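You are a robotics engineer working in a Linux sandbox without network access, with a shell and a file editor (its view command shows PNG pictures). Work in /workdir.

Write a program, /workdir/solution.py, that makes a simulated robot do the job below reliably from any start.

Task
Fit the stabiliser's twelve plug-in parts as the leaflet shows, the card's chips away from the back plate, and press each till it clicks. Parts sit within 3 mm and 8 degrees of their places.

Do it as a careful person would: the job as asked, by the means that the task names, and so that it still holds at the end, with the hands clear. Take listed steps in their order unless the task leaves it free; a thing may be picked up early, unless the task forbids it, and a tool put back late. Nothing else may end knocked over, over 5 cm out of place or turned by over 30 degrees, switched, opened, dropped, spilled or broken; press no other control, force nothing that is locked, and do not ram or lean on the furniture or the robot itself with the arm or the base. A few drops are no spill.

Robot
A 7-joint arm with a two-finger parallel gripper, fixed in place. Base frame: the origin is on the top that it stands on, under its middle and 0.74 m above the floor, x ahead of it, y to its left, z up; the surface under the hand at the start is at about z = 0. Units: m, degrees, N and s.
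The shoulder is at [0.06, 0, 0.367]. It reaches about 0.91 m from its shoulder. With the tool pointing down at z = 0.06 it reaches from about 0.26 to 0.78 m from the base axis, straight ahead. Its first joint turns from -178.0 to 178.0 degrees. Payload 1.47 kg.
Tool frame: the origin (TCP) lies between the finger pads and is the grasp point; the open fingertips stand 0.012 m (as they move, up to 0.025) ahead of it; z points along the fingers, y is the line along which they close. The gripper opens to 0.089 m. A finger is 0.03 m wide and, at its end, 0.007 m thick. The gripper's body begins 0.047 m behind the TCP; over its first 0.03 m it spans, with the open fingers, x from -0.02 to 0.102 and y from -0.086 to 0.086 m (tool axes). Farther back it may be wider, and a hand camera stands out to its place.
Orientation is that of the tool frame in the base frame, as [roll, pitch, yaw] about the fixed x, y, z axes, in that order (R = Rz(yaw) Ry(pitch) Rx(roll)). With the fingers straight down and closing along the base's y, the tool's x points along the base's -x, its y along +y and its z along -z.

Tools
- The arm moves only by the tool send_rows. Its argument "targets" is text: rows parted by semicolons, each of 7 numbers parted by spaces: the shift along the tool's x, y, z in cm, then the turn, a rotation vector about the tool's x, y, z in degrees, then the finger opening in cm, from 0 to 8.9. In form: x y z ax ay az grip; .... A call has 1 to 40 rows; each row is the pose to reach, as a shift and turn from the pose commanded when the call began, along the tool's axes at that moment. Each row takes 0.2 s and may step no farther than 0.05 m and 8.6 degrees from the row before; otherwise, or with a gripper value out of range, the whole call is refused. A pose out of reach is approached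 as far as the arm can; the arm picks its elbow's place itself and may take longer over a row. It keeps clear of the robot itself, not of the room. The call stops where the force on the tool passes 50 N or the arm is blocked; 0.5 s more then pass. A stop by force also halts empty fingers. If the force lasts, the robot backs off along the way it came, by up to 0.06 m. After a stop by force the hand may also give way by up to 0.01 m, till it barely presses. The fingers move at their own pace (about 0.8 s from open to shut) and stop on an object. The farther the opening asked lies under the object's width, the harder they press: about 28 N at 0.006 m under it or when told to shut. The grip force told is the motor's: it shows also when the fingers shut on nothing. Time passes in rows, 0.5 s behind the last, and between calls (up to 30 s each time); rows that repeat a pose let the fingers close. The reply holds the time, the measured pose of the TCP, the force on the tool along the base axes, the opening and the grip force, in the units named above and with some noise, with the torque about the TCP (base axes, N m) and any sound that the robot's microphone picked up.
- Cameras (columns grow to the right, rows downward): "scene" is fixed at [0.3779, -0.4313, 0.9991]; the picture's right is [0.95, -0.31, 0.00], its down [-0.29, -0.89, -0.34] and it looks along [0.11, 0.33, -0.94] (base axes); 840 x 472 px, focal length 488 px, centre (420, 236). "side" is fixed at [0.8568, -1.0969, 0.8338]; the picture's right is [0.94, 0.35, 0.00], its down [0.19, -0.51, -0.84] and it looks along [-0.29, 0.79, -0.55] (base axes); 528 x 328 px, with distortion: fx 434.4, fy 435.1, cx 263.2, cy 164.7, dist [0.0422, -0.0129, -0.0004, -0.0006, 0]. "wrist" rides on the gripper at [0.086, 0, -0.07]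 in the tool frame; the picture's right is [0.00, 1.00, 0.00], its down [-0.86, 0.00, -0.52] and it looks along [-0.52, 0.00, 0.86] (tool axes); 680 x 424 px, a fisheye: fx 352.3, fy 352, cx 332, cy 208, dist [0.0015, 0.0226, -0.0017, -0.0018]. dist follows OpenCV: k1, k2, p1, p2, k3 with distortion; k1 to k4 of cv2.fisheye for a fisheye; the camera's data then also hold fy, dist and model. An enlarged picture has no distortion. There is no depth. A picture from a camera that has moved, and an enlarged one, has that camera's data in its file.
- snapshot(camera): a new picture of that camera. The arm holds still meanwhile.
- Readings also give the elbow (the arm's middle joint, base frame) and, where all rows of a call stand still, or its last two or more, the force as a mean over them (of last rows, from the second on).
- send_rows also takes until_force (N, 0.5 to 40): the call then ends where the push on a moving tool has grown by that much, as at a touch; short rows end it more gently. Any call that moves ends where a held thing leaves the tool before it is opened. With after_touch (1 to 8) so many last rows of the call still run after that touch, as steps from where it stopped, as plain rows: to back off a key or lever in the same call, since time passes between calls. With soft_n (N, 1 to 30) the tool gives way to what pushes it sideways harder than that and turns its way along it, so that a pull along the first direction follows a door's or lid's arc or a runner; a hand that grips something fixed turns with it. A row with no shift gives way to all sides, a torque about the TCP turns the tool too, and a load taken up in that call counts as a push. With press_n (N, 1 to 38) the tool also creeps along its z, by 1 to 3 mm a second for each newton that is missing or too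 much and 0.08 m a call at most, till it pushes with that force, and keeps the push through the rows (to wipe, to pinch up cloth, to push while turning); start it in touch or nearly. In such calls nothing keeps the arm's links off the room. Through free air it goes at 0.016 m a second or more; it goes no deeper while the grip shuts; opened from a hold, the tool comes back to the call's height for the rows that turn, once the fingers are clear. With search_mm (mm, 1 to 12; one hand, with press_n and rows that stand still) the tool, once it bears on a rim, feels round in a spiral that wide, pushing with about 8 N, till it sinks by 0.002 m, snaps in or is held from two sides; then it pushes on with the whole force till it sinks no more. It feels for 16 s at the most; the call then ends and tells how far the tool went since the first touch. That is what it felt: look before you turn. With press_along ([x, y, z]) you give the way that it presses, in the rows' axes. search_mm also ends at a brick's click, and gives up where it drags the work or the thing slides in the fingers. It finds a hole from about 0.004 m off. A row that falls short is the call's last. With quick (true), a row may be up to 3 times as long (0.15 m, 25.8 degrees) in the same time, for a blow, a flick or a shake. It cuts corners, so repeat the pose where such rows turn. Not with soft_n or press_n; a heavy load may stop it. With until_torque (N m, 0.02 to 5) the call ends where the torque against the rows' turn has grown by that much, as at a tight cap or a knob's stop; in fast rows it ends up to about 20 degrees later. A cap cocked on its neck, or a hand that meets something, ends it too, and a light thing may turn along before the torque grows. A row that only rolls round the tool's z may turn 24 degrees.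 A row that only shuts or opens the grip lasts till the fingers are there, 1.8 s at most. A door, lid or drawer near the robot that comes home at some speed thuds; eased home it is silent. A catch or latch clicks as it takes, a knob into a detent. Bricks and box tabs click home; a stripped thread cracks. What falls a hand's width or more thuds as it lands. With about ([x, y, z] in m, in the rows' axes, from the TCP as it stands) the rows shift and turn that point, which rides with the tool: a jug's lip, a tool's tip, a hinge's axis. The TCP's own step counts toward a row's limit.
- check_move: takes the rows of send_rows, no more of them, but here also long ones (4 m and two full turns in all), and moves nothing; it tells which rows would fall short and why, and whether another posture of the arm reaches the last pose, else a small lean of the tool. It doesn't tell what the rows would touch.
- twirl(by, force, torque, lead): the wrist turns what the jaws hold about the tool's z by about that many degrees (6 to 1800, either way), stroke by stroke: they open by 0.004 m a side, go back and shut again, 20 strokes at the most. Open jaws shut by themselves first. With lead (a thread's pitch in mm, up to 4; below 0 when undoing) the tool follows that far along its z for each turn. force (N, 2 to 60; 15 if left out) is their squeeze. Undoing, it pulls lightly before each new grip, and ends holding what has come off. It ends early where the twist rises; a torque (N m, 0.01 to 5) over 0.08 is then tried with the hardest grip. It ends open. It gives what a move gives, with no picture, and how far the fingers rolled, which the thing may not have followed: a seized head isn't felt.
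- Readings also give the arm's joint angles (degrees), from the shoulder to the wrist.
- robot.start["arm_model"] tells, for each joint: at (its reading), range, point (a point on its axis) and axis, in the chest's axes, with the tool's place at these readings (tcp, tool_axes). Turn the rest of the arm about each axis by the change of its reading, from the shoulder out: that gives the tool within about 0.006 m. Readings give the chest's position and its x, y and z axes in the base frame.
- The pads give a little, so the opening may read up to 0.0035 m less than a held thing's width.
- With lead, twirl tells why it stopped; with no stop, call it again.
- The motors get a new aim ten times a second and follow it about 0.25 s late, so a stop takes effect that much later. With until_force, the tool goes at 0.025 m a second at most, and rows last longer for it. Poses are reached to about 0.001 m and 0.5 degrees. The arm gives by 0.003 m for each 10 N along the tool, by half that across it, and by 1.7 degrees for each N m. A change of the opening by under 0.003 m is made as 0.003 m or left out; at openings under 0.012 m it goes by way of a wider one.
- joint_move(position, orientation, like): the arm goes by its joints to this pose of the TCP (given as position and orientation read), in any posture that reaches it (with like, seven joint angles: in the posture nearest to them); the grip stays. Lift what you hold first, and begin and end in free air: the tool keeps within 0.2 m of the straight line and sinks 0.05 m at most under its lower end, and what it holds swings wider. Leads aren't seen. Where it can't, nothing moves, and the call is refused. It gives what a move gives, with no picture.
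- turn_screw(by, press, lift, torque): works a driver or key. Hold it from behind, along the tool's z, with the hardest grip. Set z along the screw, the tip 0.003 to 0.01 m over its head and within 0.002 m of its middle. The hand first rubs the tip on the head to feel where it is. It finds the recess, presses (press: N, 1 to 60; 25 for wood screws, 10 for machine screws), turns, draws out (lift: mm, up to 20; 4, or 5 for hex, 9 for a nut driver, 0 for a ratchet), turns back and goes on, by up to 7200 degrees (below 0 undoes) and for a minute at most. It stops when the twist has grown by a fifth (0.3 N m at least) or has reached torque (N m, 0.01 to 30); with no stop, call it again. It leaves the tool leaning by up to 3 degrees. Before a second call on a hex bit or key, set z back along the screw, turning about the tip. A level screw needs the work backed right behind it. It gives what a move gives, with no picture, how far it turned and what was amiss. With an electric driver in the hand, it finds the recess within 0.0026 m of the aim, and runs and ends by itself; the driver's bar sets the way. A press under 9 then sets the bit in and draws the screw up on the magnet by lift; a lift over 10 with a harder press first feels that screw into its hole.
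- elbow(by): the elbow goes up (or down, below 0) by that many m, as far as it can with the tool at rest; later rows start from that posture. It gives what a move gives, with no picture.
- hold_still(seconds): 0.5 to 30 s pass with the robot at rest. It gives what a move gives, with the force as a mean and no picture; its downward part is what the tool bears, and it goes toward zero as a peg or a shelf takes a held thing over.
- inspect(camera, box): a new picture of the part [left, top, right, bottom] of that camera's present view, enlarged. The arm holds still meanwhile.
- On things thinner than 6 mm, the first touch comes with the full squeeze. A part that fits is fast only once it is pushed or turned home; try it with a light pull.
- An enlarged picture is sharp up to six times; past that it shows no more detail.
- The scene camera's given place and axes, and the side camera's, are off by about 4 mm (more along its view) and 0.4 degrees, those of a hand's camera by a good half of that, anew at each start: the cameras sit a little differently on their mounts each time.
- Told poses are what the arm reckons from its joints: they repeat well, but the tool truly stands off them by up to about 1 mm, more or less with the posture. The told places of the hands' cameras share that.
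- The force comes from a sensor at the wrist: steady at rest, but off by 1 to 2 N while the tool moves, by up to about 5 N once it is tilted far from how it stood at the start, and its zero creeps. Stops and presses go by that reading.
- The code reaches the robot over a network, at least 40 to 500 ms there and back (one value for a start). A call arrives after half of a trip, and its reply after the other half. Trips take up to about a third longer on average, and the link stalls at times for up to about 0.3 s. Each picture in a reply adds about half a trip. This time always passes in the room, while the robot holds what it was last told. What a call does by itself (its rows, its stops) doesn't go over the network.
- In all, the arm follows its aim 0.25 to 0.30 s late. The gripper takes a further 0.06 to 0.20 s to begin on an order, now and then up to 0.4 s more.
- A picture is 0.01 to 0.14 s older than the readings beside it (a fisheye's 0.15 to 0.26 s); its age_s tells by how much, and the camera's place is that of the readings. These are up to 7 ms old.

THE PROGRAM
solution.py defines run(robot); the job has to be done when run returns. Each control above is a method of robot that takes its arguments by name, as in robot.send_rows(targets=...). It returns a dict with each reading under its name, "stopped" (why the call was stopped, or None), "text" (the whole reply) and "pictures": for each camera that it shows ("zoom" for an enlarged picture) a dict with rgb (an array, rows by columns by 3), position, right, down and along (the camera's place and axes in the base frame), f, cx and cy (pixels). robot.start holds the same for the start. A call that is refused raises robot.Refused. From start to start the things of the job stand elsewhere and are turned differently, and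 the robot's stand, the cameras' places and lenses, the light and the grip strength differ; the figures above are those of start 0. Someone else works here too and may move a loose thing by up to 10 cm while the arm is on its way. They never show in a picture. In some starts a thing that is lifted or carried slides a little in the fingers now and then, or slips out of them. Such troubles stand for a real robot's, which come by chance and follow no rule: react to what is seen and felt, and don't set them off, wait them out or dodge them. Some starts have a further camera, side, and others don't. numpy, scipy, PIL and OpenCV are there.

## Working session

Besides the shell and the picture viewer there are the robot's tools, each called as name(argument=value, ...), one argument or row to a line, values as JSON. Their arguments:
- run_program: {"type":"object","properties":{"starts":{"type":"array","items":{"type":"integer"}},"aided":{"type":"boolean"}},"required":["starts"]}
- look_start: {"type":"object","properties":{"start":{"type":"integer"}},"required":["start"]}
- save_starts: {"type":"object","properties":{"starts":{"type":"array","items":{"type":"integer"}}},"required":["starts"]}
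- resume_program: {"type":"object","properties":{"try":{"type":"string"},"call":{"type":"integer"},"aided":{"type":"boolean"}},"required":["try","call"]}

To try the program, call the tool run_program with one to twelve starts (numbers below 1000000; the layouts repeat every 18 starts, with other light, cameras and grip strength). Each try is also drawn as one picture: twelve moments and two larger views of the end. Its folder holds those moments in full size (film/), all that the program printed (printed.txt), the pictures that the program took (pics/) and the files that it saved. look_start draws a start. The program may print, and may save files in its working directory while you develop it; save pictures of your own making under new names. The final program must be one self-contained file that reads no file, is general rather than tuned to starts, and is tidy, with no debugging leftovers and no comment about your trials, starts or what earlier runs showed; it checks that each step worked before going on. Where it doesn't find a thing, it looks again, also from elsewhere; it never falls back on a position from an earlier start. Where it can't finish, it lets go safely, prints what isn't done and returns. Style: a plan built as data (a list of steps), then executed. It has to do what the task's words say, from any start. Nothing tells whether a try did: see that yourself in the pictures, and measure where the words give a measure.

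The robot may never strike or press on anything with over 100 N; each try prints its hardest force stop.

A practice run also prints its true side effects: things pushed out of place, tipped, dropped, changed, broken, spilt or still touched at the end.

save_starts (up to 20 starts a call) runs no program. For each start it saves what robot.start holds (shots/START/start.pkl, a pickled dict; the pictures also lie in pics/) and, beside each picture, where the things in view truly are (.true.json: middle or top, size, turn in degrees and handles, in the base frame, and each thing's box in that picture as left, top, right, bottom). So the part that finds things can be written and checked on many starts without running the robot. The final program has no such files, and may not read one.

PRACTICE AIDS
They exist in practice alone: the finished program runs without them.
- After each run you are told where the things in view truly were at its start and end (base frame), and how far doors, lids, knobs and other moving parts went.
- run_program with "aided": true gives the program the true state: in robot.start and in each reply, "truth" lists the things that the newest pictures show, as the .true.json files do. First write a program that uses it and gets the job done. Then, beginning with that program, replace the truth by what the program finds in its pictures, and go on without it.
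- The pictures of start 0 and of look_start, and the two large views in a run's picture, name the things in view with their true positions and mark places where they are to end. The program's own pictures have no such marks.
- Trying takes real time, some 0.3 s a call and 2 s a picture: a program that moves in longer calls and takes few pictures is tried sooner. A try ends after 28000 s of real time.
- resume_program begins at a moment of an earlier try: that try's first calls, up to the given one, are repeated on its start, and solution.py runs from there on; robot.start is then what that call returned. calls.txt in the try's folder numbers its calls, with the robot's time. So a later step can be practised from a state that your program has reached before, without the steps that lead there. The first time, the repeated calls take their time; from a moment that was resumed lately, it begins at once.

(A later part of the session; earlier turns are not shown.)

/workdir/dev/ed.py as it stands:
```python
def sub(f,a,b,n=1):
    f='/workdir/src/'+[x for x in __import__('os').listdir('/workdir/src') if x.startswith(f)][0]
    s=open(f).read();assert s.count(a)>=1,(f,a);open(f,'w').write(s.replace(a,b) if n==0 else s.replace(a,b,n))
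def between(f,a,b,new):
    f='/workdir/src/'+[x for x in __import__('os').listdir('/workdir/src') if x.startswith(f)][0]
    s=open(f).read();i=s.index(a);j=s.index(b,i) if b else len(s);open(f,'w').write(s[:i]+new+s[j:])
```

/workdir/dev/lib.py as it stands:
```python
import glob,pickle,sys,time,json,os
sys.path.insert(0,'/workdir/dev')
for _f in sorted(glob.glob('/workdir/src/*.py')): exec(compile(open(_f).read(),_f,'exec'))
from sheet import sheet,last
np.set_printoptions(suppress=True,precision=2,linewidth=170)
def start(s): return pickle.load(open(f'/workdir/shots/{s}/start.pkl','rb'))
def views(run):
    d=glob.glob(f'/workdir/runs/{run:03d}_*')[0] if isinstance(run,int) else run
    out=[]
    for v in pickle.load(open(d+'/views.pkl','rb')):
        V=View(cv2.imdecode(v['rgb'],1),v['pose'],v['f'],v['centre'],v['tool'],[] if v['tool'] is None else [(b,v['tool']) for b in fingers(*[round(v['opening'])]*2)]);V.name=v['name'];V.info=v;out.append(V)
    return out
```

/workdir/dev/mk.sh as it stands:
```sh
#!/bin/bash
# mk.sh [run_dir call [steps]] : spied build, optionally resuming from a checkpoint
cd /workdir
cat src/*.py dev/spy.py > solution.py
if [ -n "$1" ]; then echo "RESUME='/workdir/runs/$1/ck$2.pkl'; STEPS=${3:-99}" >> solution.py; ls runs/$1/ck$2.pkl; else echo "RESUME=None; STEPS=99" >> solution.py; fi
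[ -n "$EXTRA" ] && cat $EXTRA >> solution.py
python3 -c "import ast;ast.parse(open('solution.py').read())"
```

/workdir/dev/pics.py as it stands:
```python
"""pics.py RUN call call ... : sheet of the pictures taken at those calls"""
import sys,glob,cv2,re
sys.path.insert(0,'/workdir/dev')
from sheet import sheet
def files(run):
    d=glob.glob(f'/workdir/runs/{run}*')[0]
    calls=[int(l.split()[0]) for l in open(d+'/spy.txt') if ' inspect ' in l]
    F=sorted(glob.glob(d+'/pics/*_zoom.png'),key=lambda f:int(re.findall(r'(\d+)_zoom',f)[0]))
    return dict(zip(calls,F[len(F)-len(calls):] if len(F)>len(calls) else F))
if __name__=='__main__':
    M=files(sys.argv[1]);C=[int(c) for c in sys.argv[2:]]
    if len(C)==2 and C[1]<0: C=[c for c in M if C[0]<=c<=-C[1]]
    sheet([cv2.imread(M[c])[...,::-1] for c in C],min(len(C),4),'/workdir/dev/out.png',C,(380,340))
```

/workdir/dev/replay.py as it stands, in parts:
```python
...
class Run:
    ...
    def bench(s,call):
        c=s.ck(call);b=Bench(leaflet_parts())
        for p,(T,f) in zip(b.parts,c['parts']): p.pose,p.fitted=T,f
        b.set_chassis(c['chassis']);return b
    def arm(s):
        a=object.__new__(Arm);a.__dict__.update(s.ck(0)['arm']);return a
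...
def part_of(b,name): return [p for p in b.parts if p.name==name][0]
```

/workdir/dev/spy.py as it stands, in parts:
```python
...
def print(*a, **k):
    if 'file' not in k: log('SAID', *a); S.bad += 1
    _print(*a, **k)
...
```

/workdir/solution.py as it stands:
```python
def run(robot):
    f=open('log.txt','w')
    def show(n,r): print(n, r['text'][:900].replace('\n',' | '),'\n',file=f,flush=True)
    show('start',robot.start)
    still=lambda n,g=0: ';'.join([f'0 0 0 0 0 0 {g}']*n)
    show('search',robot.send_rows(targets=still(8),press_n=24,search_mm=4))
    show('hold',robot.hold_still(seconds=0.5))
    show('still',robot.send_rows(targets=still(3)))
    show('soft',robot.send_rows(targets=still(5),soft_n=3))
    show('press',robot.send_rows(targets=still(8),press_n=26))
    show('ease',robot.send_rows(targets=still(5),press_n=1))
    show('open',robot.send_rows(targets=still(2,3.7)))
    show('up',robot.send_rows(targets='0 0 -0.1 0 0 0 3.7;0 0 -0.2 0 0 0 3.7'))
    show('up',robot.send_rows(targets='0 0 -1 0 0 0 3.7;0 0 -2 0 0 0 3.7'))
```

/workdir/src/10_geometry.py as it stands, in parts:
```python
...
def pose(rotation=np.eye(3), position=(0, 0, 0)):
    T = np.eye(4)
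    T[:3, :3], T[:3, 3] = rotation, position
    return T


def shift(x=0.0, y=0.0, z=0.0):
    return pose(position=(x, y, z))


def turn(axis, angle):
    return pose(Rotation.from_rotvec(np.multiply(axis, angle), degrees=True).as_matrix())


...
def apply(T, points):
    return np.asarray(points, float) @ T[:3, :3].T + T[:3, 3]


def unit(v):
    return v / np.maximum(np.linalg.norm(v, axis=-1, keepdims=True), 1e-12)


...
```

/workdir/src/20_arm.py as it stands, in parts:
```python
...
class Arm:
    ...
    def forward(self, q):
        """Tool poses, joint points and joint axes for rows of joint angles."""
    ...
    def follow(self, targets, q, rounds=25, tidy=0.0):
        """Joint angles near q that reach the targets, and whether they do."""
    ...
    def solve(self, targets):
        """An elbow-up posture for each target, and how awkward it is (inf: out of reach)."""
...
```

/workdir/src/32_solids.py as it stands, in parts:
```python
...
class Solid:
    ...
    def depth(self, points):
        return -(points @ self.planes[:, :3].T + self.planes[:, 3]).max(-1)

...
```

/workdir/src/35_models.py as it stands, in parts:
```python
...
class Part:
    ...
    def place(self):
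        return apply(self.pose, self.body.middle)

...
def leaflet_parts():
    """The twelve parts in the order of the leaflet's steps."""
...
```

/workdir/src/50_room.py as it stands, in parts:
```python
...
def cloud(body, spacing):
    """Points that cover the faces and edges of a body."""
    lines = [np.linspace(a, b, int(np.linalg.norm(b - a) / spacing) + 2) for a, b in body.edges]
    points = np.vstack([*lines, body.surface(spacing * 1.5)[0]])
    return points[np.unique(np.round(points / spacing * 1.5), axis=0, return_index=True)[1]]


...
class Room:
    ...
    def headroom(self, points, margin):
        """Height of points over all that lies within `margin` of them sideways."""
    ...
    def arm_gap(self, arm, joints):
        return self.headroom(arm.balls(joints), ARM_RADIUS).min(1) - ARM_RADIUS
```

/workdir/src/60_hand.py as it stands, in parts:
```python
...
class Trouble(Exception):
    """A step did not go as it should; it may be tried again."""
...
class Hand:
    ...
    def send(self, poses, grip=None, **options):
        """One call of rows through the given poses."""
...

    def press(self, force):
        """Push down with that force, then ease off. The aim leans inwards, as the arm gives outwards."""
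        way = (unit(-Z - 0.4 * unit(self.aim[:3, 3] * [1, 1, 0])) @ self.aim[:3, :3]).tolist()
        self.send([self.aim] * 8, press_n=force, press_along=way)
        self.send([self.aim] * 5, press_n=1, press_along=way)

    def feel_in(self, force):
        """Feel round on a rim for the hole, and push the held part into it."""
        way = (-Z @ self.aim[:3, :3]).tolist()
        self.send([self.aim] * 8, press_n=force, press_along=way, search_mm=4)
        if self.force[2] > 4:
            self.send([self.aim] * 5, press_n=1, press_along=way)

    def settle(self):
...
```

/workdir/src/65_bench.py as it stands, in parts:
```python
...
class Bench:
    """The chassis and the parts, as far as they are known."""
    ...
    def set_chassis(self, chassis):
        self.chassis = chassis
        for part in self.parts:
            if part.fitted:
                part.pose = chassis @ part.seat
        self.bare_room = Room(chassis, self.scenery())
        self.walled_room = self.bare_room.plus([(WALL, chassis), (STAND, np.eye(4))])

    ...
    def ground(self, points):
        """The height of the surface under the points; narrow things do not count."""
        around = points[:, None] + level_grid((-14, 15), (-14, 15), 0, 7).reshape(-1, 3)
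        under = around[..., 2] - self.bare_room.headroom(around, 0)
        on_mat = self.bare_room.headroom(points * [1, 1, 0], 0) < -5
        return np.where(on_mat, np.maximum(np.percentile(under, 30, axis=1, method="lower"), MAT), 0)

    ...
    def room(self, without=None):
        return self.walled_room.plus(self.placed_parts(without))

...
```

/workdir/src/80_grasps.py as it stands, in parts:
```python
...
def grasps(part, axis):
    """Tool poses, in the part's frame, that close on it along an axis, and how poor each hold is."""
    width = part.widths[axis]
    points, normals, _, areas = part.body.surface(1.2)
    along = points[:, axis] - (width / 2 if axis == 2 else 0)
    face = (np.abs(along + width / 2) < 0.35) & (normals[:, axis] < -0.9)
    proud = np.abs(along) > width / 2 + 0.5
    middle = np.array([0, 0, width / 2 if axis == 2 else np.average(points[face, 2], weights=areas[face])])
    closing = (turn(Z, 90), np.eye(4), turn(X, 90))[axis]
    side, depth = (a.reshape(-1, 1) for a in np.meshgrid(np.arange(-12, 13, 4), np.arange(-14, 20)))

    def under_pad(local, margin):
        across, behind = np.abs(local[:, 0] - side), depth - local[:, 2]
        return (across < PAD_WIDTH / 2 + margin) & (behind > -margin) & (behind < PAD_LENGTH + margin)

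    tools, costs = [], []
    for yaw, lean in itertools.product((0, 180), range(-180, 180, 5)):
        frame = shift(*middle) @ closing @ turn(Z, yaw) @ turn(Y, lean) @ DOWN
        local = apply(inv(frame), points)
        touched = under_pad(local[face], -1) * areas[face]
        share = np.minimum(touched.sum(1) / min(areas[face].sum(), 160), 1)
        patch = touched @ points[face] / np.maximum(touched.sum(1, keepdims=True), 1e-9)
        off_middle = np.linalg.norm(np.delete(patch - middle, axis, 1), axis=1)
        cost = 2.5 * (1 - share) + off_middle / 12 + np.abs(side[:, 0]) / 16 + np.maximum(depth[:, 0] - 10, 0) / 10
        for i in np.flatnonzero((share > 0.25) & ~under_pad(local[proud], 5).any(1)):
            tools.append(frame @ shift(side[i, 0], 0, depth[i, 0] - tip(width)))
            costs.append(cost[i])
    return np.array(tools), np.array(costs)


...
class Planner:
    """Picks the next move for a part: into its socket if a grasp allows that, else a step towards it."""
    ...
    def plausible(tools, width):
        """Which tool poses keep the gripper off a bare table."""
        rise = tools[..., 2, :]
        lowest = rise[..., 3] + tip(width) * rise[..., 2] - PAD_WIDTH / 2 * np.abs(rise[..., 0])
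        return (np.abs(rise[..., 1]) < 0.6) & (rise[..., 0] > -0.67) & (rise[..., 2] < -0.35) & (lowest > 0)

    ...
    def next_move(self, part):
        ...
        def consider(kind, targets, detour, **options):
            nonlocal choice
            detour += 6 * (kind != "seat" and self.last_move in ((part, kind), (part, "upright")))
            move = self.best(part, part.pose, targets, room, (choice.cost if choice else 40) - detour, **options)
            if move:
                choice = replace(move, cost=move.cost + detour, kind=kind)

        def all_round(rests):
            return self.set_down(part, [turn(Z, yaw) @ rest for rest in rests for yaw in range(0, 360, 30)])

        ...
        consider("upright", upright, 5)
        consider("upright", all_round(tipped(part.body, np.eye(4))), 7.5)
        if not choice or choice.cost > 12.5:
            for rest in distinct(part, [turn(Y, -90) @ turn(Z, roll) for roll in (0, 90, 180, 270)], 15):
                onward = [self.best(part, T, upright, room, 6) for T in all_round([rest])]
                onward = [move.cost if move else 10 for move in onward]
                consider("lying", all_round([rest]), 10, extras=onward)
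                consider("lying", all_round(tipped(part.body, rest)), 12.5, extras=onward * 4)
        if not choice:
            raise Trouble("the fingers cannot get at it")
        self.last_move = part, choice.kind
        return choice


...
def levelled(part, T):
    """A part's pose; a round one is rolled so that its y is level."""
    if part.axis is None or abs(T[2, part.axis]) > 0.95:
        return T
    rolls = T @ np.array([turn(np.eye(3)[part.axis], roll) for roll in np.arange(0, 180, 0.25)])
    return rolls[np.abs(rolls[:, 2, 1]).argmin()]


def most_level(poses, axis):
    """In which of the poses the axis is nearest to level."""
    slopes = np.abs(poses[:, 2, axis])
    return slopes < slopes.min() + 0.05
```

```bash
cd /workdir/dev && cat > p1.py <<'E'
from replay import *
for run,call,name in (('024_start24',240,'rear fuse'),('024_start34',350,'green link block')):
    R=Run(run);arm=R.arm();b=R.bench(call);p=part_of(b,name);P=Planner(arm,b);room=b.room(p)
    print(run,apply(inv(b.chassis),p.place))
    for axis,w in p.widths.items():
        tools,cost=grasps(p,axis);starts=levelled(p,p.pose)@p.spins;starts=starts[most_level(starts,axis)]
        if axis==p.axis: starts=starts[:1]
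        pl=(starts[:,None]@tools).reshape(-1,4,4);ok=P.plausible(pl,w);pl=pl[ok]
        if not len(pl): print(axis,'none plausible');continue
        g=room.gap(pl,(w,w+6),1);free=pl[g>0.7]
        print(axis,len(tools),'plausible',len(pl),'free',len(free),'best gap',g.max())
        if len(free):
            q,s=arm.solve(shift(z=HOVER)@free);q2,r=arm.follow(free,q,rounds=6);ag=room.arm_gap(arm,q2)
            lean=np.degrees(np.arccos(np.clip(-free[:,2,2],-1,1)))*np.sign(free[:,2,0]+1e-3)
            good=np.isfinite(s)&r&(ag>10)
            print('  hover ok',np.isfinite(s).sum(),'down ok',(np.isfinite(s)&r).sum(),'good',good.sum())
            for l in np.unique(lean.round()):
                k=lean.round()==l; print('   lean',l,k.sum(),good[k].sum(),'strain %.1f'%s[k].min(), q2[k][s[k].argmin()].round())
E
timeout 300 python3 -u p1.py
```

```text
024_start24 [-254.94  -31.79   22.9 ]
0 20180 plausible 5372 free 78 best gap 2.892479
  hover ok 0 down ok 0 good 0
   lean -20.0 2 0 strain inf [-26.  91.  11.  34.   7. 100.  66.]
   lean -15.0 2 0 strain inf [-24.  89.   7.  34.   6.  89.  66.]
   lean -10.0 2 0 strain inf [-22.  84.   4.  34.   5.  81.  67.]
   lean -5.0 14 0 strain inf [-20.  85.   2.  34.   3.  77.  70.]
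   lean 0.0 38 0 strain inf [-18.  86.   0.  34.  -0.  73.  72.]
   lean 5.0 14 0 strain inf [-16.  89.  -1.  34.  -4.  72.  75.]
   lean 10.0 2 0 strain inf [-16.  89.  -3.  34.  -7.  70.  76.]
   lean 15.0 2 0 strain inf [-14.  82.  -3.  34. -13.  64.  81.]
   lean 20.0 2 0 strain inf [-13.  84.  -3.  34. -19.  63.  85.]
1 22418 plausible 22024 free 44 best gap 1.7805462
  hover ok 0 down ok 0 good 0
   lean 0.0 44 0 strain inf [-17.  82.  -6.  34.   6.  72. 160.]
024_start34 [127.03 155.41  11.35]
0 21108 plausible 2892 free 12 best gap 2.9549704
  hover ok 0 down ok 0 good 0
   lean 10.0 6 0 strain inf [ 40.  81.  -2.  34.  -6.  74. 133.]
   lean 15.0 6 0 strain inf [ 42.  81.  -4.  34.  -7.  81. 134.]
1 23696 plausible 3548 free 0 best gap -19.36354
2 none plausible
```

```bash
cd /workdir/dev && cat > p2.py <<'E'
from replay import *
R=Run('024_start24');arm=R.arm()
print(arm.low,arm.high);print(arm.forward(np.zeros(7))[1][0].round(),arm.forward(np.zeros(7))[0][0][:3,3])
for q4 in range(0,50,4):
    p=arm.forward([0,0,0,q4,0,0,0])[1][0];print(q4,np.linalg.norm(p[5]-p[1]).round(1),end='; ')
print()
for z in (30,47,60,100):
  for lean in (0,5,10):
    rs=np.arange(700,900,2.);T=np.array([shift(r,0,z)@turn(Y,-lean)@DOWN for r in rs]);q,s=arm.solve(T);k=np.flatnonzero(np.isfinite(s))[-1]
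    print(z,lean,rs[k],q[k].round())
E
timeout 300 python3 -u p2.py
```

```text
[-175. -116. -175.   -3. -175.  -95. -175.] [175. 118. 175. 181. 175. 178. 175.]
[[  60.   -0.  367.]
 [  60.   -0.  367.]
 [  60.   -0.  660.]
 [ 113.    0.  660.]
 [  35.   -0. 1002.]
 [  35.   -0. 1002.]
 [ -41.   -0. 1100.]] [ -41.04   -0.14 1249.34]
0 636.0; 4 640.1; 8 643.4; 12 645.9; 16 647.7; 20 648.6; 24 648.8; 28 648.2; 32 646.8; 36 644.6; 40 641.7; 44 638.0; 48 633.5; 
30 0 774.0 [-0. 80.  0. 37. -0. 63.  0.]
30 5 794.0 [-0. 81.  0. 37. -0. 57.  0.]
30 10 814.0 [-0. 83.  0. 35. -0. 52.  0.]
47 0 776.0 [-0. 79.  0. 37. -0. 64.  0.]
47 5 798.0 [-0. 81.  0. 34. -0. 60.  0.]
47 10 816.0 [-0. 81.  0. 36. -0. 53.  0.]
60 0 778.0 [-0. 78.  0. 36. -0. 66.  0.]
60 5 798.0 [-0. 78.  0. 37. -0. 60.  0.]
60 10 818.0 [-0. 80.  0. 36. -0. 55.  0.]
100 0 780.0 [-0. 74.  0. 37. -0. 69.  0.]
100 5 802.0 [-0. 76.  0. 35. -0. 64.  0.]
100 10 822.0 [-0. 77.  0. 35. -0. 58.  0.]
```

```bash
cd /workdir/dev && cat ../src/32_solids.py | sed -n 1,115p; grep -n "def distinct" -A14 ../src/*.py
```

```text
# --------------------------------------------------------------------------- solids


class Solid:
    """A convex solid of one colour."""

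    def __init__(self, points, colour):
        self.points, self.colour = np.array(points, float), colour
        hull = ConvexHull(self.points)
        same = np.abs(hull.equations[:, None] - hull.equations).max(-1) < 1e-4
        first, face = np.unique(same.argmax(1), return_inverse=True)
        self.planes = hull.equations[first]
        edges = sorted((*sorted(np.delete(hull.simplices[i], k)), *sorted((face[i], face[j])))
                       for i, around in enumerate(hull.neighbors) for k, j in enumerate(around)
                       if face[i] < face[j])
        self.edges = self.points[np.array(edges)[:, :2]]
        self.flanks = self.planes[np.array(edges)[:, 2:], :3]

    def depth(self, points):
        return -(points @ self.planes[:, :3].T + self.planes[:, 3]).max(-1)

    def moved(self, T):
        twin = object.__new__(Solid)
        twin.points, twin.colour = apply(T, self.points), self.colour
        twin.planes = self.planes @ inv(T)
        twin.edges, twin.flanks = apply(T, self.edges), self.flanks @ T[:3, :3].T
        return twin


def block(x, y, z, colour, bevel=0.0):
    """A box between the given limits; a single number is a width centred on zero."""
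    limits = np.array([(-v / 2, v / 2) if np.isscalar(v) else v for v in (x, y, z)], float)
    signs = np.array(list(itertools.product((-1, 1), repeat=3)))
    middle, half = limits.mean(1), np.ptp(limits, axis=1) / 2
    insets = bevel * (1 - np.eye(3)) if bevel else np.zeros((1, 3))
    return Solid(np.vstack([middle + signs * (half - inset) for inset in insets]), colour)


def turned(profile, colour, sides=32):
    """A round solid about z from (radius, height) pairs."""
    angles = np.arange(sides) * 2 * np.pi / sides
    return Solid([(r * np.cos(a), r * np.sin(a), z) for r, z in profile for a in angles], colour)


def placed(solids, x=0.0, y=0.0, z=0.0):
    return [solid.moved(shift(x, y, z)) for solid in solids]


class Body:
    """Solids that move together, with marks: lines that show on their faces."""

    def __init__(self, solids, marks=()):
        self.solids, self.marks = list(solids), list(marks)
        self.colours = np.array([s.colour for s in solids])
        self.planes = np.vstack([s.planes for s in solids])
        self.first_plane = np.cumsum([0] + [len(s.planes) for s in solids[:-1]])
        self.edges = np.vstack([s.edges for s in solids])
        self.flanks = np.vstack([s.flanks for s in solids])
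        self.points = np.vstack([s.points for s in solids])
        self.low, self.high = self.points.min(0), self.points.max(0)
        self.middle = (self.low + self.high) / 2
        self.radius = np.linalg.norm(self.points - self.middle, axis=1).max()
        self.area = np.sort(self.high - self.low)[1:].prod()    # of its broadest side

    @functools.lru_cache(None)
    def surface(self, spacing):
        """Evenly spread points on the outside of the body, their normals, colours and areas."""
        found = []
        for solid in self.solids:
            low, size = solid.points.min(0), np.ptp(solid.points, axis=0)
            counts = np.maximum(np.rint(size / spacing), 1).astype(int)
            cell = size / counts
            grid = low + (np.moveaxis(np.indices(counts), 0, -1) + 0.5) * cell
            for axis, sign in itertools.product(range(3), (-1, 1)):
                starts, way = np.take(grid, 0, axis).reshape(-1, 3), sign * np.eye(3)[axis]
                front = solid.planes[solid.planes[:, :3] @ way > 0.05]
                reach = -(starts @ front[:, :3].T + front[:, 3]) / (front[:, :3] @ way)
                points, normals = starts + reach.min(1)[:, None] * way, front[reach.argmin(1), :3]
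                keep = (np.abs(normals).argmax(1) == axis) & (solid.depth(points) > -0.01)
                for other in self.solids:
                    keep &= other.depth(points + normals / 10) < 0
                areas = cell.prod() / cell[axis] / np.abs(normals[keep, axis])
                found.append((points[keep], normals[keep], np.full(keep.sum(), solid.colour, "U8"), areas))
        return [np.concatenate(column) for column in zip(*found)]

    def cast(self, eye, rays):
        """Distance along each ray to the body (inf: it misses), the solid and the normal met."""
        slope = (rays @ self.planes[:, :3].T).astype(np.float32)
        slope[slope == 0] = 1e-9
        reach = -(self.planes[:, :3] @ eye + self.planes[:, 3]).astype(np.float32) / slope
        entering = np.where(slope < 0, reach, -np.inf)
        enter = np.maximum.reduceat(entering, self.first_plane, 1)
        leave = np.minimum.reduceat(np.where(slope > 0, reach, np.inf), self.first_plane, 1)
        enter[(enter > leave) | (enter < 0)] = np.inf
        distance = enter.min(1)
        return distance, enter.argmin(1), self.planes[(entering == distance[:, None]).argmax(1), :3]


def cast(view, pixels, things):
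    """Distance, colour and normal of what the pixels show among (body, pose) pairs."""
    rays = view.rays(pixels)
    distance, colour = np.full(len(rays), np.inf), np.full(len(rays), "", dtype="U8")
    normal = np.zeros((len(rays), 3))
    for body, T in things:
        towards = apply(T, body.middle) - view.eye
        near = np.flatnonzero(np.linalg.norm(np.cross(rays, towards), axis=1) < body.radius)
        if len(near):
            d, solid, n = body.cast(apply(inv(T), view.eye), rays[near] @ T[:3, :3])
            first = d < distance[near]
            hit = near[first]
            distance[hit], colour[hit] = d[first], body.colours[solid[first]]
            normal[hit] = n[first] @ T[:3, :3].T
    return distance, colour, normal

../src/55_finding.py:100:def distinct(part, poses, angle, count=999):
../src/55_finding.py-101-    """The first of the poses that are turned at least that far from one another."""
../src/55_finding.py-102-    kept = []
../src/55_finding.py-103-    for T in poses:
../src/55_finding.py-104-        if len(kept) < count and all(part.angle(T, other) > angle for other in kept):
../src/55_finding.py-105-            kept.append(T)
../src/55_finding.py-106-    return np.array(kept)
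../src/55_finding.py-107-
../src/55_finding.py-108-
../src/55_finding.py-109-@functools.lru_cache(None)
../src/55_finding.py-110-def attitudes(part, tumbled):
../src/55_finding.py-111-    """The ways a part may lie: flat on a side or, if tumbled, anyhow."""
../src/55_finding.py-112-    if tumbled:
../src/55_finding.py-113-        return distinct(part, map(pose, Rotation.random(500, random_state=0).as_matrix()), 24)
../src/55_finding.py-114-    return distinct(part, [turn(Z, yaw) @ rest for rest in RESTS for yaw in range(0, 360, 30)], 10)
```

```bash
cd /workdir && for i in $(seq 0 17); do python3 dev/truth.py $i | grep -v "control card" | awk 'NR==1{printf "\n%s %s: ",$1,$2} NR>1{n=NF; gsub("r=","",$n); printf "%s(%s,%s,%s t%s %s) ",substr($1,1,3) substr($2,1,1),$(n-7),$(n-6),$(n-5),$(n-1),$n}'; done
```

```text
START 0: blar(-204,129,22 t90 0.51) blur(-260,122,22 t90 0.48) fusc(-151,-161,23 t0 0.33) grel(19,131,18 t90 0.65) grel(247,-44,18 t90 0.74) heas(86,-125,16 t90 0.56) orar(-183,-94,22 t90 0.34) pill(153,-116,19 t90 0.63) stal(-0,257,133 t0 0.73) tric(268,60,19 t0 0.80) 
START 1: blar(27,130,22 t90 0.66) blur(-275,112,22 t90 0.44) fusc(-217,-93,23 t0 0.33) grel(208,91,18 t90 0.79) grel(78,-151,18 t90 0.58) heas(274,64,16 t90 0.83) orar(-222,61,22 t90 0.43) pill(250,-57,19 t90 0.77) stal(-0,257,133 t0 0.72) tric(242,21,19 t0 0.79) 
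START 2: blar(-177,76,22 t90 0.45) blur(-88,-128,22 t90 0.36) fusc(-222,-90,23 t0 0.29) grel(210,-20,18 t90 0.67) grel(166,-158,18 t90 0.58) heas(194,-125,16 t90 0.62) orar(-290,102,22 t90 0.44) pill(231,-66,19 t90 0.67) stal(0,258,133 t0 0.70) tric(289,-61,19 t0 0.73) 
START 3: blar(20,136,22 t90 0.61) blur(-168,-73,22 t90 0.34) fusc(-209,-137,23 t0 0.27) grel(152,106,18 t90 0.70) grel(255,55,18 t90 0.77) heas(192,-157,16 t90 0.64) orar(-225,29,22 t90 0.37) pill(200,-98,19 t90 0.66) stal(3,259,133 t0 0.69) tric(225,103,19 t0 0.76) 
START 4: blar(-151,71,22 t90 0.48) blur(-82,-121,22 t90 0.44) fusc(-190,-104,23 t0 0.34) grel(81,123,18 t90 0.69) grel(279,95,18 t90 0.85) heas(95,-127,16 t90 0.60) orar(-240,-2,22 t90 0.37) pill(148,-190,8 t90 0.64) tric(231,16,19 t0 0.78) 
START 5: blar(-164,84,22 t90 0.48) blur(-244,94,22 t90 0.44) fusc(-215,-122,23 t0 0.31) grel(210,105,18 t90 0.80) grel(18,-120,18 t90 0.53) heas(127,-125,16 t90 0.63) orar(-230,29,22 t90 0.40) pill(78,-147,19 t90 0.58) stal(-0,258,133 t0 0.72) tric(236,22,19 t0 0.78) 
START 6: blar(-210,2,22 t90 0.77) blur(7,-126,22 t90 0.52) fusc(-153,-160,23 t0 0.67) grel(-158,2,18 t90 0.72) grel(277,97,18 t90 0.44) heas(225,112,16 t90 0.48) orar(-232,-161,22 t90 0.75) pill(62,-126,19 t90 0.47) stal(-12,256,133 t0 0.74) tric(140,-161,19 t0 0.39) 
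START 7: blar(-151,52,22 t90 0.70) blur(-153,-86,22 t90 0.67) fusc(-96,-160,23 t0 0.61) grel(145,8,18 t90 0.41) grel(216,-115,18 t90 0.30) heas(284,75,16 t90 0.33) orar(-242,102,22 t90 0.80) pill(115,-149,19 t90 0.40) stal(-0,257,133 t0 0.67) tric(192,-161,19 t0 0.32) 
START 8: blar(-151,20,22 t90 0.45) blur(-148,-142,22 t90 0.37) fusc(-216,-112,23 t0 0.32) grel(213,128,18 t90 0.81) grel(102,-137,18 t90 0.61) heas(-6,-129,16 t90 0.50) orar(-279,43,30 t0 0.38) pill(168,-181,13 t0 0.66) tric(250,62,19 t0 0.81) 
START 9: blar(-179,147,18 t118 0.48) blur(-218,-78,22 t90 0.31) fusc(-106,-142,23 t0 0.39) grel(180,88,18 t90 0.74) grel(244,117,18 t90 0.81) heas(279,63,16 t90 0.82) orar(-240,107,22 t90 0.41) pill(136,-148,19 t90 0.63) tric(267,-25,19 t0 0.78) 
START 10: blar(-21,127,22 t90 0.61) blur(-154,-83,22 t90 0.37) fusc(-178,-150,23 t0 0.31) grel(55,122,18 t90 0.66) grel(230,108,18 t90 0.80) heas(150,-95,16 t90 0.63) orar(-271,126,22 t90 0.48) pill(287,-80,19 t90 0.77) stal(0,258,133 t0 0.73) tric(209,-90,19 t0 0.69) 
START 11: blar(-184,95,22 t90 0.49) blur(-239,57,22 t90 0.43) fusc(-190,-105,23 t0 0.33) grel(175,14,18 t90 0.70) grel(231,25,18 t90 0.76) heas(98,-147,16 t90 0.57) orar(-281,70,22 t90 0.42) pill(185,-151,19 t90 0.65) stal(-8,252,133 t0 0.72) tric(209,-110,19 t0 0.68) 
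START 12: blar(-151,62,22 t90 0.44) blur(-189,-111,22 t90 0.30) fusc(-271,114,23 t0 0.42) grel(186,89,18 t90 0.72) grel(97,-157,18 t90 0.55) heas(289,-31,16 t90 0.77) orar(-269,8,22 t90 0.33) pill(193,-149,19 t90 0.64) stal(17,258,133 t0 0.70) tric(274,56,19 t0 0.79) 
START 13: blar(-167,21,22 t90 0.44) blur(-229,33,22 t90 0.41) fusc(-171,-130,23 t0 0.33) grel(155,115,18 t90 0.74) grel(190,-158,18 t90 0.65) heas(234,108,16 t90 0.80) orar(-239,114,22 t90 0.48) pill(150,-151,19 t90 0.61) stal(0,258,133 t0 0.73) tric(57,-129,19 t0 0.53) 
START 14: blar(-170,8,22 t90 0.39) blur(-274,100,22 t90 0.41) fusc(-172,-136,23 t0 0.30) grel(182,121,18 t90 0.74) grel(115,-148,18 t90 0.57) heas(173,-116,16 t90 0.63) orar(-244,32,22 t90 0.36) pill(269,106,19 t90 0.80) stal(0,258,133 t0 0.69) tric(252,38,19 t0 0.76) 
START 15: blar(-171,124,22 t90 0.55) blur(-271,64,22 t90 0.44) fusc(-168,-118,23 t0 0.38) grel(208,130,18 t90 0.83) grel(156,-194,12 t180 0.66) heas(102,-127,16 t90 0.62) orar(-233,120,22 t90 0.51) pill(-108,-124,19 t90 0.43) tric(160,-105,19 t0 0.69) 
START 16: blar(-157,43,22 t90 0.46) blur(-283,75,22 t90 0.40) fusc(-169,-115,23 t0 0.36) grel(128,154,12 t180 0.75) grel(244,115,18 t90 0.83) heas(130,-129,16 t90 0.64) orar(-79,-124,22 t90 0.44) pill(259,17,19 t90 0.80) tric(239,-43,19 t0 0.76) 
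START 17: blar(-184,82,22 t90 0.45) blur(-269,93,22 t90 0.43) fusc(-171,-134,23 t0 0.29) grel(101,131,18 t90 0.67) grel(194,-85,18 t90 0.63) heas(161,-151,16 t90 0.58) orar(-272,29,22 t90 0.37) pill(270,-45,19 t90 0.72) stal(0,258,133 t0 0.70) tric(274,85,19 t0 0.78) 
```

```bash
cd /workdir/dev && python3 - <<'E'
from ed import *
sub('80','np.arange(-12, 13, 4)','np.arange(-20, 21, 4)')
sub('80','''        cost = 2.5 * (1 - share) + off_middle / 12 + np.abs(side[:, 0]) / 16 + np.maximum(depth[:, 0] - 10, 0) / 10
        for i in np.flatnonzero((share > 0.25) &''','''        cost = 2.5 * (1 - share) + 30 * np.maximum(0.25 - share, 0) + off_middle / 12
        cost += np.abs(side[:, 0]) / 16 + np.maximum(depth[:, 0] - 10, 0) / 10
        for i in np.flatnonzero((share > 0.08) &''')
sub('80','''        if not choice:
            raise Trouble("the fingers cannot get at it")''','''        if not choice:
            consider("moved", all_round([turn(X, 180)]), 15)
        if not choice:
            raise Trouble("the fingers cannot get at it")''')
sub('60','''    def press(self, force):
        """Push down with that force, then ease off. The aim leans inwards, as the arm gives outwards."""
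        way = (unit(-Z - 0.4 * unit(self.aim[:3, 3] * [1, 1, 0])) @ self.aim[:3, :3]).tolist()
        self.send([self.aim] * 8, press_n=force, press_along=way)
        self.send([self.aim] * 5, press_n=1, press_along=way)

    def feel_in(self, force):
        """Feel round on a rim for the hole, and push the held part into it."""
        way = (-Z @ self.aim[:3, :3]).tolist()
        self.send([self.aim] * 8, press_n=force, press_along=way, search_mm=4)
        if self.force[2] > 4:
            self.send([self.aim] * 5, press_n=1, press_along=way)
''','''    def push(self, way, force, rows, **options):
        self.send([self.aim] * rows, press_n=force, press_along=(unit(way) @ self.aim[:3, :3]).tolist(), **options)

    def ease_off(self):
        """Give way to whatever load is left on the tool."""
        for _ in range(3):
            if np.linalg.norm(self.force) > 5:
                self.push(-self.force, 1, 5)

    def press(self, force):
        """Push down with that force, then ease off. The aim leans inwards, as the arm gives outwards."""
        way = -Z - 0.4 * unit(self.aim[:3, 3] * [1, 1, 0])
        self.push(way, force, 8)
        self.push(way, 1, 5)
        self.ease_off()

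    def feel_in(self, force):
        """Feel round on a rim for the hole, and push the held part into it."""
        self.push(-Z, force, 8, search_mm=4)
        self.ease_off()
''')
E
cat > p3.py <<'E'
"""random planner coverage: p3.py seed count"""
from replay import *
CH=[(539,-83,-45),(539,-154,-45),(390,322,0),(440,272,0),(490,272,0),(510,-272,180),(482,239,-135),(490,222,0),(440,322,0),(490,322,0)]
arm=Run('024_start24').arm()
def chain(P,p,limit=6):
    seq=[];P.last_move=None
    for k in range(limit):
        t=time.time()
        try: m=P.next_move(p)
        except Trouble: seq.append('NONE');break
        seq.append('%s%.1f(%.0fs)'%(m.kind[:2],m.cost,time.time()-t));T=m.target
        if m.kind=='seat': break
        # falls back to the nearest flat rest
        k=np.abs(T[2,:3]).argmax();up=T[:3,k]*np.sign(T[2,k]);c=np.cross(up,Z);mid=apply(T,p.body.middle)
        if np.linalg.norm(c)>1e-6: T=shift(*mid)@turn(unit(c),np.degrees(np.arccos(up[2])))@shift(*-mid)@T
        p.pose=shift(z=-apply(T,p.body.points)[:,2].min())@T
    return seq
def case(seed):
    r=np.random.default_rng(seed);x,y,a=CH[r.integers(len(CH))];b=Bench(leaflet_parts());b.set_chassis(shift(x,y)@turn(Z,a))
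    i=r.choice([0,1,2,5,7,8,9,10,11]);p=b.parts[i]
    for q in b.parts[:i]: q.pose=b.chassis@q.seat;q.fitted=True
    for q in b.parts[i+1:]:
        if q.nests: q.pose=b.chassis@q.nests[q.name=='front fuse']
    room=b.room()
    while True:
        rest=[turn(Y,-90),turn(Y,-90)@turn(Z,90),np.eye(4),turn(X,180)][r.choice(4,p=[.4,.4,.1,.1]) if i not in(5,9) else r.choice([2,2,2,3 if i==9 else 2,0 if i==9 else 2])]
        if p.name=='heat sink' and abs(rest[2,0])>.9: continue
        T=turn(Z,r.uniform(0,360))@rest;c=np.array([r.uniform(-300,300),r.uniform(-195,158),0])
        T=b.chassis@shift(*c-apply(T,p.body.middle)*[1,1,0])@T;pts=apply(T,cloud(p.body,2));pts[:,2]=0
        h=-room.headroom(pts,2)
        mid=apply(T,p.body.middle);g=b.ground(mid[None])[0]
        if h.max()>g+.5 or np.hypot(*mid[:2])>850 or np.hypot(*mid[:2])<270: continue
        p.pose=shift(z=g-apply(T,p.body.points)[:,2].min())@T;return b,p,(x,y,a)
if __name__=='__main__':
  for seed in (range(int(sys.argv[1]),int(sys.argv[1])+int(sys.argv[2])) if sys.argv[1]!='s' else map(int,sys.argv[2:])):
    b,p,ch=case(seed);head=f"{seed} {ch} {p.name} {apply(inv(b.chassis),p.place).round()} r={np.hypot(p.place[0]-60,p.place[1]):.0f} up={p.pose[2,:3].round()}"
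    print(head,*chain(Planner(arm,b),p),flush=True)
E
cat > p4.py <<'E'
from p3 import *
for run,call,name in (('024_start24',240,'rear fuse'),('024_start34',350,'green link block'),('024_start34',350,'grey link block')):
    R=Run(run);b=R.bench(call);p=part_of(b,name);print(name,chain(Planner(R.arm(),b),p))
E
(timeout 550 python3 -u p3.py 0 200 > p3a.txt &) ; timeout 300 python3 -u p4.py; timeout 400 python3 -u p3.py 200 200 > p3b.txt; cat p3a.txt p3b.txt | wc -l; cat p3a.txt p3b.txt | grep -v "se[0-9.]*([0-9]*s)$"
```

```text
rear fuse ['se13.0(16s)']
green link block ['mo19.8(8s)', 'ly15.4(7s)', 'up6.9(0s)', 'se0.2(0s)']
grey link block ['ly16.3(9s)', 'up8.9(1s)', 'se0.1(0s)']
242
80 (490, 322, 0) trimmer cap [83. 79. 21.] r=651 up=[0. 0. 1.] NONE
236 (510, -272, 180) heat sink [-60.  16.  36.] r=586 up=[ 0.  0. -1.] NONE
247 (440, 272, 0) trimmer cap [ 8. 72. 21.] r=518 up=[ 0.  0. -1.] NONE
257 (490, 222, 0) trimmer cap [296.  31.  21.] r=769 up=[1. 0. 0.] NONE
```

```bash
cd /workdir/dev && sleep 100; cat p3a.txt p3b.txt | wc -l; cat p3a.txt p3b.txt | grep -E "NONE|mo[0-9]|ly(19|[23][0-9])|up(1[4-9]|[23][0-9])|se([3-9]|1[0-9])\." | cut -c1-170 | head -50
```

```text
265
15 (490, 322, 0) trimmer cap [-273.    7.   19.] r=364 up=[ 0.  0. -1.] ly24.2(1s) up10.2(0s) se1.3(1s)
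47 (539, -83, -45) trimmer cap [-180.  108.   19.] r=445 up=[ 0.  0. -1.] ly24.3(1s) up10.3(0s) se1.3(1s)
56 (440, 272, 0) trimmer cap [-282.   15.   21.] r=303 up=[1. 0. 0.] ly20.1(1s) up11.0(0s) se1.4(1s)
66 (490, 322, 0) pilot lamp [ 75. -28.  31.] r=584 up=[ 0. -1.  0.] ly19.9(3s) up8.1(0s) se1.0(1s)
80 (490, 322, 0) trimmer cap [83. 79. 21.] r=651 up=[0. 0. 1.] NONE
101 (440, 272, 0) pilot lamp [-82. 149.  12.] r=516 up=[ 0.  0. -1.] ly23.7(3s) up8.1(0s) se1.0(1s)
109 (510, -272, 180) green link block [12. 40. 52.] r=538 up=[ 0.  0. -1.] ly19.9(8s) up8.5(0s) se0.2(1s)
123 (539, -83, -45) trimmer cap [-189. -133.   19.] r=255 up=[0. 0. 1.] se3.1(3s)
210 (390, 322, 0) trimmer cap [  70. -190.    8.] r=421 up=[ 0.  0. -1.] ly24.2(2s) up10.1(0s) se1.3(1s)
219 (539, -154, -45) trimmer cap [ 292. -116.   19.] r=749 up=[ 0.  0. -1.] ly24.2(2s) up10.2(0s) se1.3(1s)
222 (490, 272, 0) fuse cover [220. 121.  22.] r=760 up=[0. 0. 1.] se3.7(7s)
236 (510, -272, 180) heat sink [-60.  16.  36.] r=586 up=[ 0.  0. -1.] NONE
247 (440, 272, 0) trimmer cap [ 8. 72. 21.] r=518 up=[ 0.  0. -1.] NONE
256 (490, 272, 0) trimmer cap [ -21. -143.   19.] r=429 up=[ 0.  0. -1.] ly24.3(1s) up10.2(0s) se1.3(1s)
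257 (490, 222, 0) trimmer cap [296.  31.  21.] r=769 up=[1. 0. 0.] NONE
283 (539, -154, -45) trimmer cap [-299.   26.   19.] r=296 up=[ 0.  0. -1.] ly24.2(1s) up10.2(0s) se1.3(1s)
300 (539, -83, -45) trimmer cap [-149.   71.   19.] r=430 up=[ 0.  0. -1.] ly24.3(1s) up10.3(0s) se1.3(1s)
321 (440, 272, 0) grey link block [-187.  -65.   22.] r=283 up=[ 0.  0. -1.] ly19.8(8s) up8.1(1s) se0.1(0s)
```

```bash
cd /workdir && pkill -f p3.py; dev/mk.sh
```

```text
(no output)
```

run_program(
  starts=[42,52,25,22],
  aided=true,
)

```text
start 42: the program ran to its end; ended at 2 s after 2 calls; force stops 0; side effects: none; picture: runs/026_start42/film.png
truly, at the start (base frame, m): blue relay middle [0.503, -0.146, 0.022], turned -151.0 degrees; orange relay middle [0.742, -0.111, 0.022], turned 88.0 degrees; black relay middle [0.72, -0.273, 0.022], turned 84.0 degrees; cartridge fuse middle [0.695, -0.24, 0.023], turned -180.0 degrees; cartridge fuse middle [0.765, -0.24, 0.023], turned -180.0 degrees; fuse cover middle [0.663, -0.112, 0.023], turned -50.0 degrees; control card middle [0.32, -0.326, 0.034], turned -180.0 degrees; green link block middle [0.668, -0.273, 0.018], turned -134.0 degrees; grey link block middle [0.233, -0.368, 0.018], turned -107.0 degrees; pilot lamp middle [0.448, -0.146, 0.019], turned -96.0 degrees; heat sink middle [0.285, -0.384, 0.016], turned -156.0 degrees; trimmer cap middle [0.37, -0.111, 0.019], turned -16.0 degrees; stabiliser chassis middle [0.51, -0.272, 0.036], turned -180.0 degrees; stabiliser job board middle [0.51, -0.26, 0.011], turned -180.0 degrees
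truly, at the end (base frame, m): blue relay middle [0.503, -0.146, 0.022], turned -151.0 degrees; orange relay middle [0.742, -0.111, 0.022], turned 88.0 degrees; black relay middle [0.72, -0.273, 0.022], turned 84.0 degrees; cartridge fuse middle [0.695, -0.24, 0.023], turned -180.0 degrees; cartridge fuse middle [0.765, -0.24, 0.023], turned -180.0 degrees; fuse cover middle [0.663, -0.112, 0.023], turned -50.0 degrees; control card middle [0.32, -0.326, 0.034], turned -180.0 degrees; green link block middle [0.668, -0.273, 0.018], turned -134.0 degrees; grey link block middle [0.233, -0.368, 0.018], turned -107.0 degrees; pilot lamp middle [0.448, -0.146, 0.019], turned -96.0 degrees; heat sink middle [0.285, -0.384, 0.016], turned -156.0 degrees; trimmer cap middle [0.37, -0.111, 0.019], turned -16.0 degrees; stabiliser chassis middle [0.51, -0.272, 0.036], turned -180.0 degrees; stabiliser job board middle [0.51, -0.26, 0.011], turned -180.0 degrees
Could not find the stabiliser: there is no free way there.
Not done: find the stabiliser; look over the loose parts; fit the blue relay; fit the orange relay; fit the black relay; fit the rear fuse; fit the front fuse; fit the fuse cover; fit the control card; fit the green link block; fit the grey link block; fit the trimmer cap; fit the heat sink; fit the pilot lamp; check the finished board; take the hand clear

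start 52: the program ran to its end; ended at 1636 s after 824 calls; force stops 0; side effects: none; picture: runs/026_start52/film.png
truly, at the start (base frame, m): blue relay middle [0.207, 0.347, 0.022], turned 11.0 degrees; orange relay middle [0.411, 0.148, 0.022], turned 49.0 degrees; black relay middle [0.333, 0.315, 0.022], turned 97.0 degrees; cartridge fuse middle [0.305, 0.24, 0.023], turned 0.0 degrees; cartridge fuse middle [0.235, 0.24, 0.023], turned 0.0 degrees; fuse cover middle [0.321, 0.157, 0.023], turned 31.0 degrees; control card middle [0.68, 0.326, 0.034], turned 0.0 degrees; green link block middle [0.618, 0.426, 0.012], turned 179.0 degrees; grey link block middle [0.734, 0.387, 0.018], turned -159.0 degrees; pilot lamp middle [0.749, 0.289, 0.019], turned 69.0 degrees; heat sink middle [0.62, 0.143, 0.016], turned 40.0 degrees; trimmer cap middle [0.729, 0.229, 0.019], turned 107.0 degrees; stabiliser chassis middle [0.49, 0.272, 0.036], turned 0.0 degrees; stabiliser job board middle [0.49, 0.26, 0.011], turned 0.0 degrees
truly, at the end (base frame, m): blue relay middle [0.405, 0.276, 0.045], turned -180.0 degrees; orange relay middle [0.452, 0.276, 0.046], turned 0.0 degrees; black relay middle [0.499, 0.276, 0.045], turned 180.0 degrees; cartridge fuse middle [0.419, 0.225, 0.036], turned 180.0 degrees; cartridge fuse middle [0.418, 0.199, 0.036], turned 0.0 degrees; fuse cover middle [0.418, 0.212, 0.035], turned 90.0 degrees; control card middle [0.562, 0.279, 0.046], turned 0.0 degrees; green link block middle [0.485, 0.2, 0.035], turned 0.0 degrees; grey link block middle [0.532, 0.2, 0.035], turned -180.0 degrees; pilot lamp middle [0.482, 0.235, 0.036], turned 18.0 degrees; heat sink middle [0.532, 0.24, 0.036], turned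 0.0 degrees; trimmer cap middle [0.58, 0.21, 0.041], turned 86.0 degrees
orange relay: it slipped out of the fingers
orange relay: it slipped out of the fingers
grey link block: it slipped out of the fingers
heat sink: it slipped out of the fingers
All twelve parts are fitted.

start 25: the program ran to its end; ended at 2 s after 2 calls; force stops 0; side effects: none; picture: runs/026_start25/film.png
truly, at the start (base frame, m): blue relay middle [0.53, 0.408, 0.022], turned -63.0 degrees; orange relay middle [0.725, 0.338, 0.022], turned -164.0 degrees; black relay middle [0.625, 0.309, 0.022], turned -56.0 degrees; cartridge fuse middle [0.59, 0.392, 0.023], turned -135.0 degrees; cartridge fuse middle [0.64, 0.442, 0.023], turned -135.0 degrees; fuse cover middle [0.437, 0.42, 0.023], turned 146.0 degrees; control card middle [0.386, 0.066, 0.034], turned -135.0 degrees; green link block middle [0.385, 0.131, 0.018], turned -60.0 degrees; grey link block middle [0.248, 0.168, 0.018], turned 175.0 degrees; pilot lamp middle [0.295, 0.263, 0.019], turned -56.0 degrees; heat sink middle [0.334, -0.015, 0.016], turned -163.0 degrees; trimmer cap middle [0.233, 0.217, 0.019], turned -119.0 degrees; stabiliser leaflet middle [0.664, 0.057, 0.133], turned -135.0 degrees; stabiliser chassis middle [0.482, 0.239, 0.036], turned -135.0 degrees
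truly, at the end (base frame, m): blue relay middle [0.53, 0.408, 0.022], turned -63.0 degrees; orange relay middle [0.725, 0.338, 0.022], turned -164.0 degrees; black relay middle [0.625, 0.309, 0.022], turned -56.0 degrees; cartridge fuse middle [0.59, 0.392, 0.023], turned -135.0 degrees; cartridge fuse middle [0.64, 0.442, 0.023], turned -135.0 degrees; fuse cover middle [0.437, 0.42, 0.023], turned 146.0 degrees; control card middle [0.386, 0.066, 0.034], turned -135.0 degrees; green link block middle [0.385, 0.131, 0.018], turned -60.0 degrees; grey link block middle [0.248, 0.168, 0.018], turned 175.0 degrees; pilot lamp middle [0.295, 0.263, 0.019], turned -56.0 degrees; heat sink middle [0.334, -0.015, 0.016], turned -163.0 degrees; trimmer cap middle [0.233, 0.217, 0.019], turned -119.0 degrees; stabiliser leaflet middle [0.664, 0.057, 0.133], turned -135.0 degrees; stabiliser chassis middle [0.482, 0.239, 0.036], turned -135.0 degrees
Could not find the stabiliser: there is no free way there.
Not done: find the stabiliser; look over the loose parts; fit the blue relay; fit the orange relay; fit the black relay; fit the rear fuse; fit the front fuse; fit the fuse cover; fit the control card; fit the green link block; fit the grey link block; fit the trimmer cap; fit the heat sink; fit the pilot lamp; check the finished board; take the hand clear

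start 22: the program ran to its end; ended at 1125 s after 662 calls; force stops 0; side effects: none; picture: runs/026_start22/film.png
truly, at the start (base frame, m): blue relay middle [0.408, 0.151, 0.022], turned 51.0 degrees; orange relay middle [0.25, 0.27, 0.022], turned 102.0 degrees; black relay middle [0.339, 0.343, 0.022], turned 76.0 degrees; cartridge fuse middle [0.305, 0.24, 0.023], turned 0.0 degrees; cartridge fuse middle [0.235, 0.24, 0.023], turned 0.0 degrees; fuse cover middle [0.3, 0.168, 0.023], turned 0.0 degrees; control card middle [0.68, 0.326, 0.034], turned 0.0 degrees; green link block middle [0.571, 0.395, 0.018], turned -20.0 degrees; grey link block middle [0.769, 0.367, 0.018], turned 91.0 degrees; pilot lamp middle [0.638, 0.082, 0.008], turned -124.0 degrees; heat sink middle [0.585, 0.145, 0.016], turned 11.0 degrees; trimmer cap middle [0.721, 0.288, 0.019], turned 140.0 degrees; stabiliser chassis middle [0.49, 0.272, 0.036], turned 0.0 degrees; stabiliser job board middle [0.49, 0.26, 0.011], turned 0.0 degrees
truly, at the end (base frame, m): blue relay middle [0.406, 0.276, 0.046], turned 0.0 degrees; orange relay middle [0.452, 0.276, 0.045], turned 0.0 degrees; black relay middle [0.499, 0.276, 0.045], turned 180.0 degrees; cartridge fuse middle [0.419, 0.225, 0.037], turned 0.0 degrees; cartridge fuse middle [0.419, 0.199, 0.036], turned 180.0 degrees; fuse cover middle [0.418, 0.212, 0.035], turned 90.0 degrees; control card middle [0.562, 0.277, 0.046], turned 0.0 degrees; green link block middle [0.485, 0.2, 0.035], turned -180.0 degrees; grey link block middle [0.532, 0.2, 0.035], turned 0.0 degrees; pilot lamp middle [0.482, 0.235, 0.036], turned 159.0 degrees; heat sink middle [0.532, 0.24, 0.036], turned 0.0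 degrees; trimmer cap middle [0.58, 0.21, 0.041], turned -88.0 degrees
orange relay: the arm fell short of its aim
control card: it is not seen in its place
All twelve parts are fitted.
```

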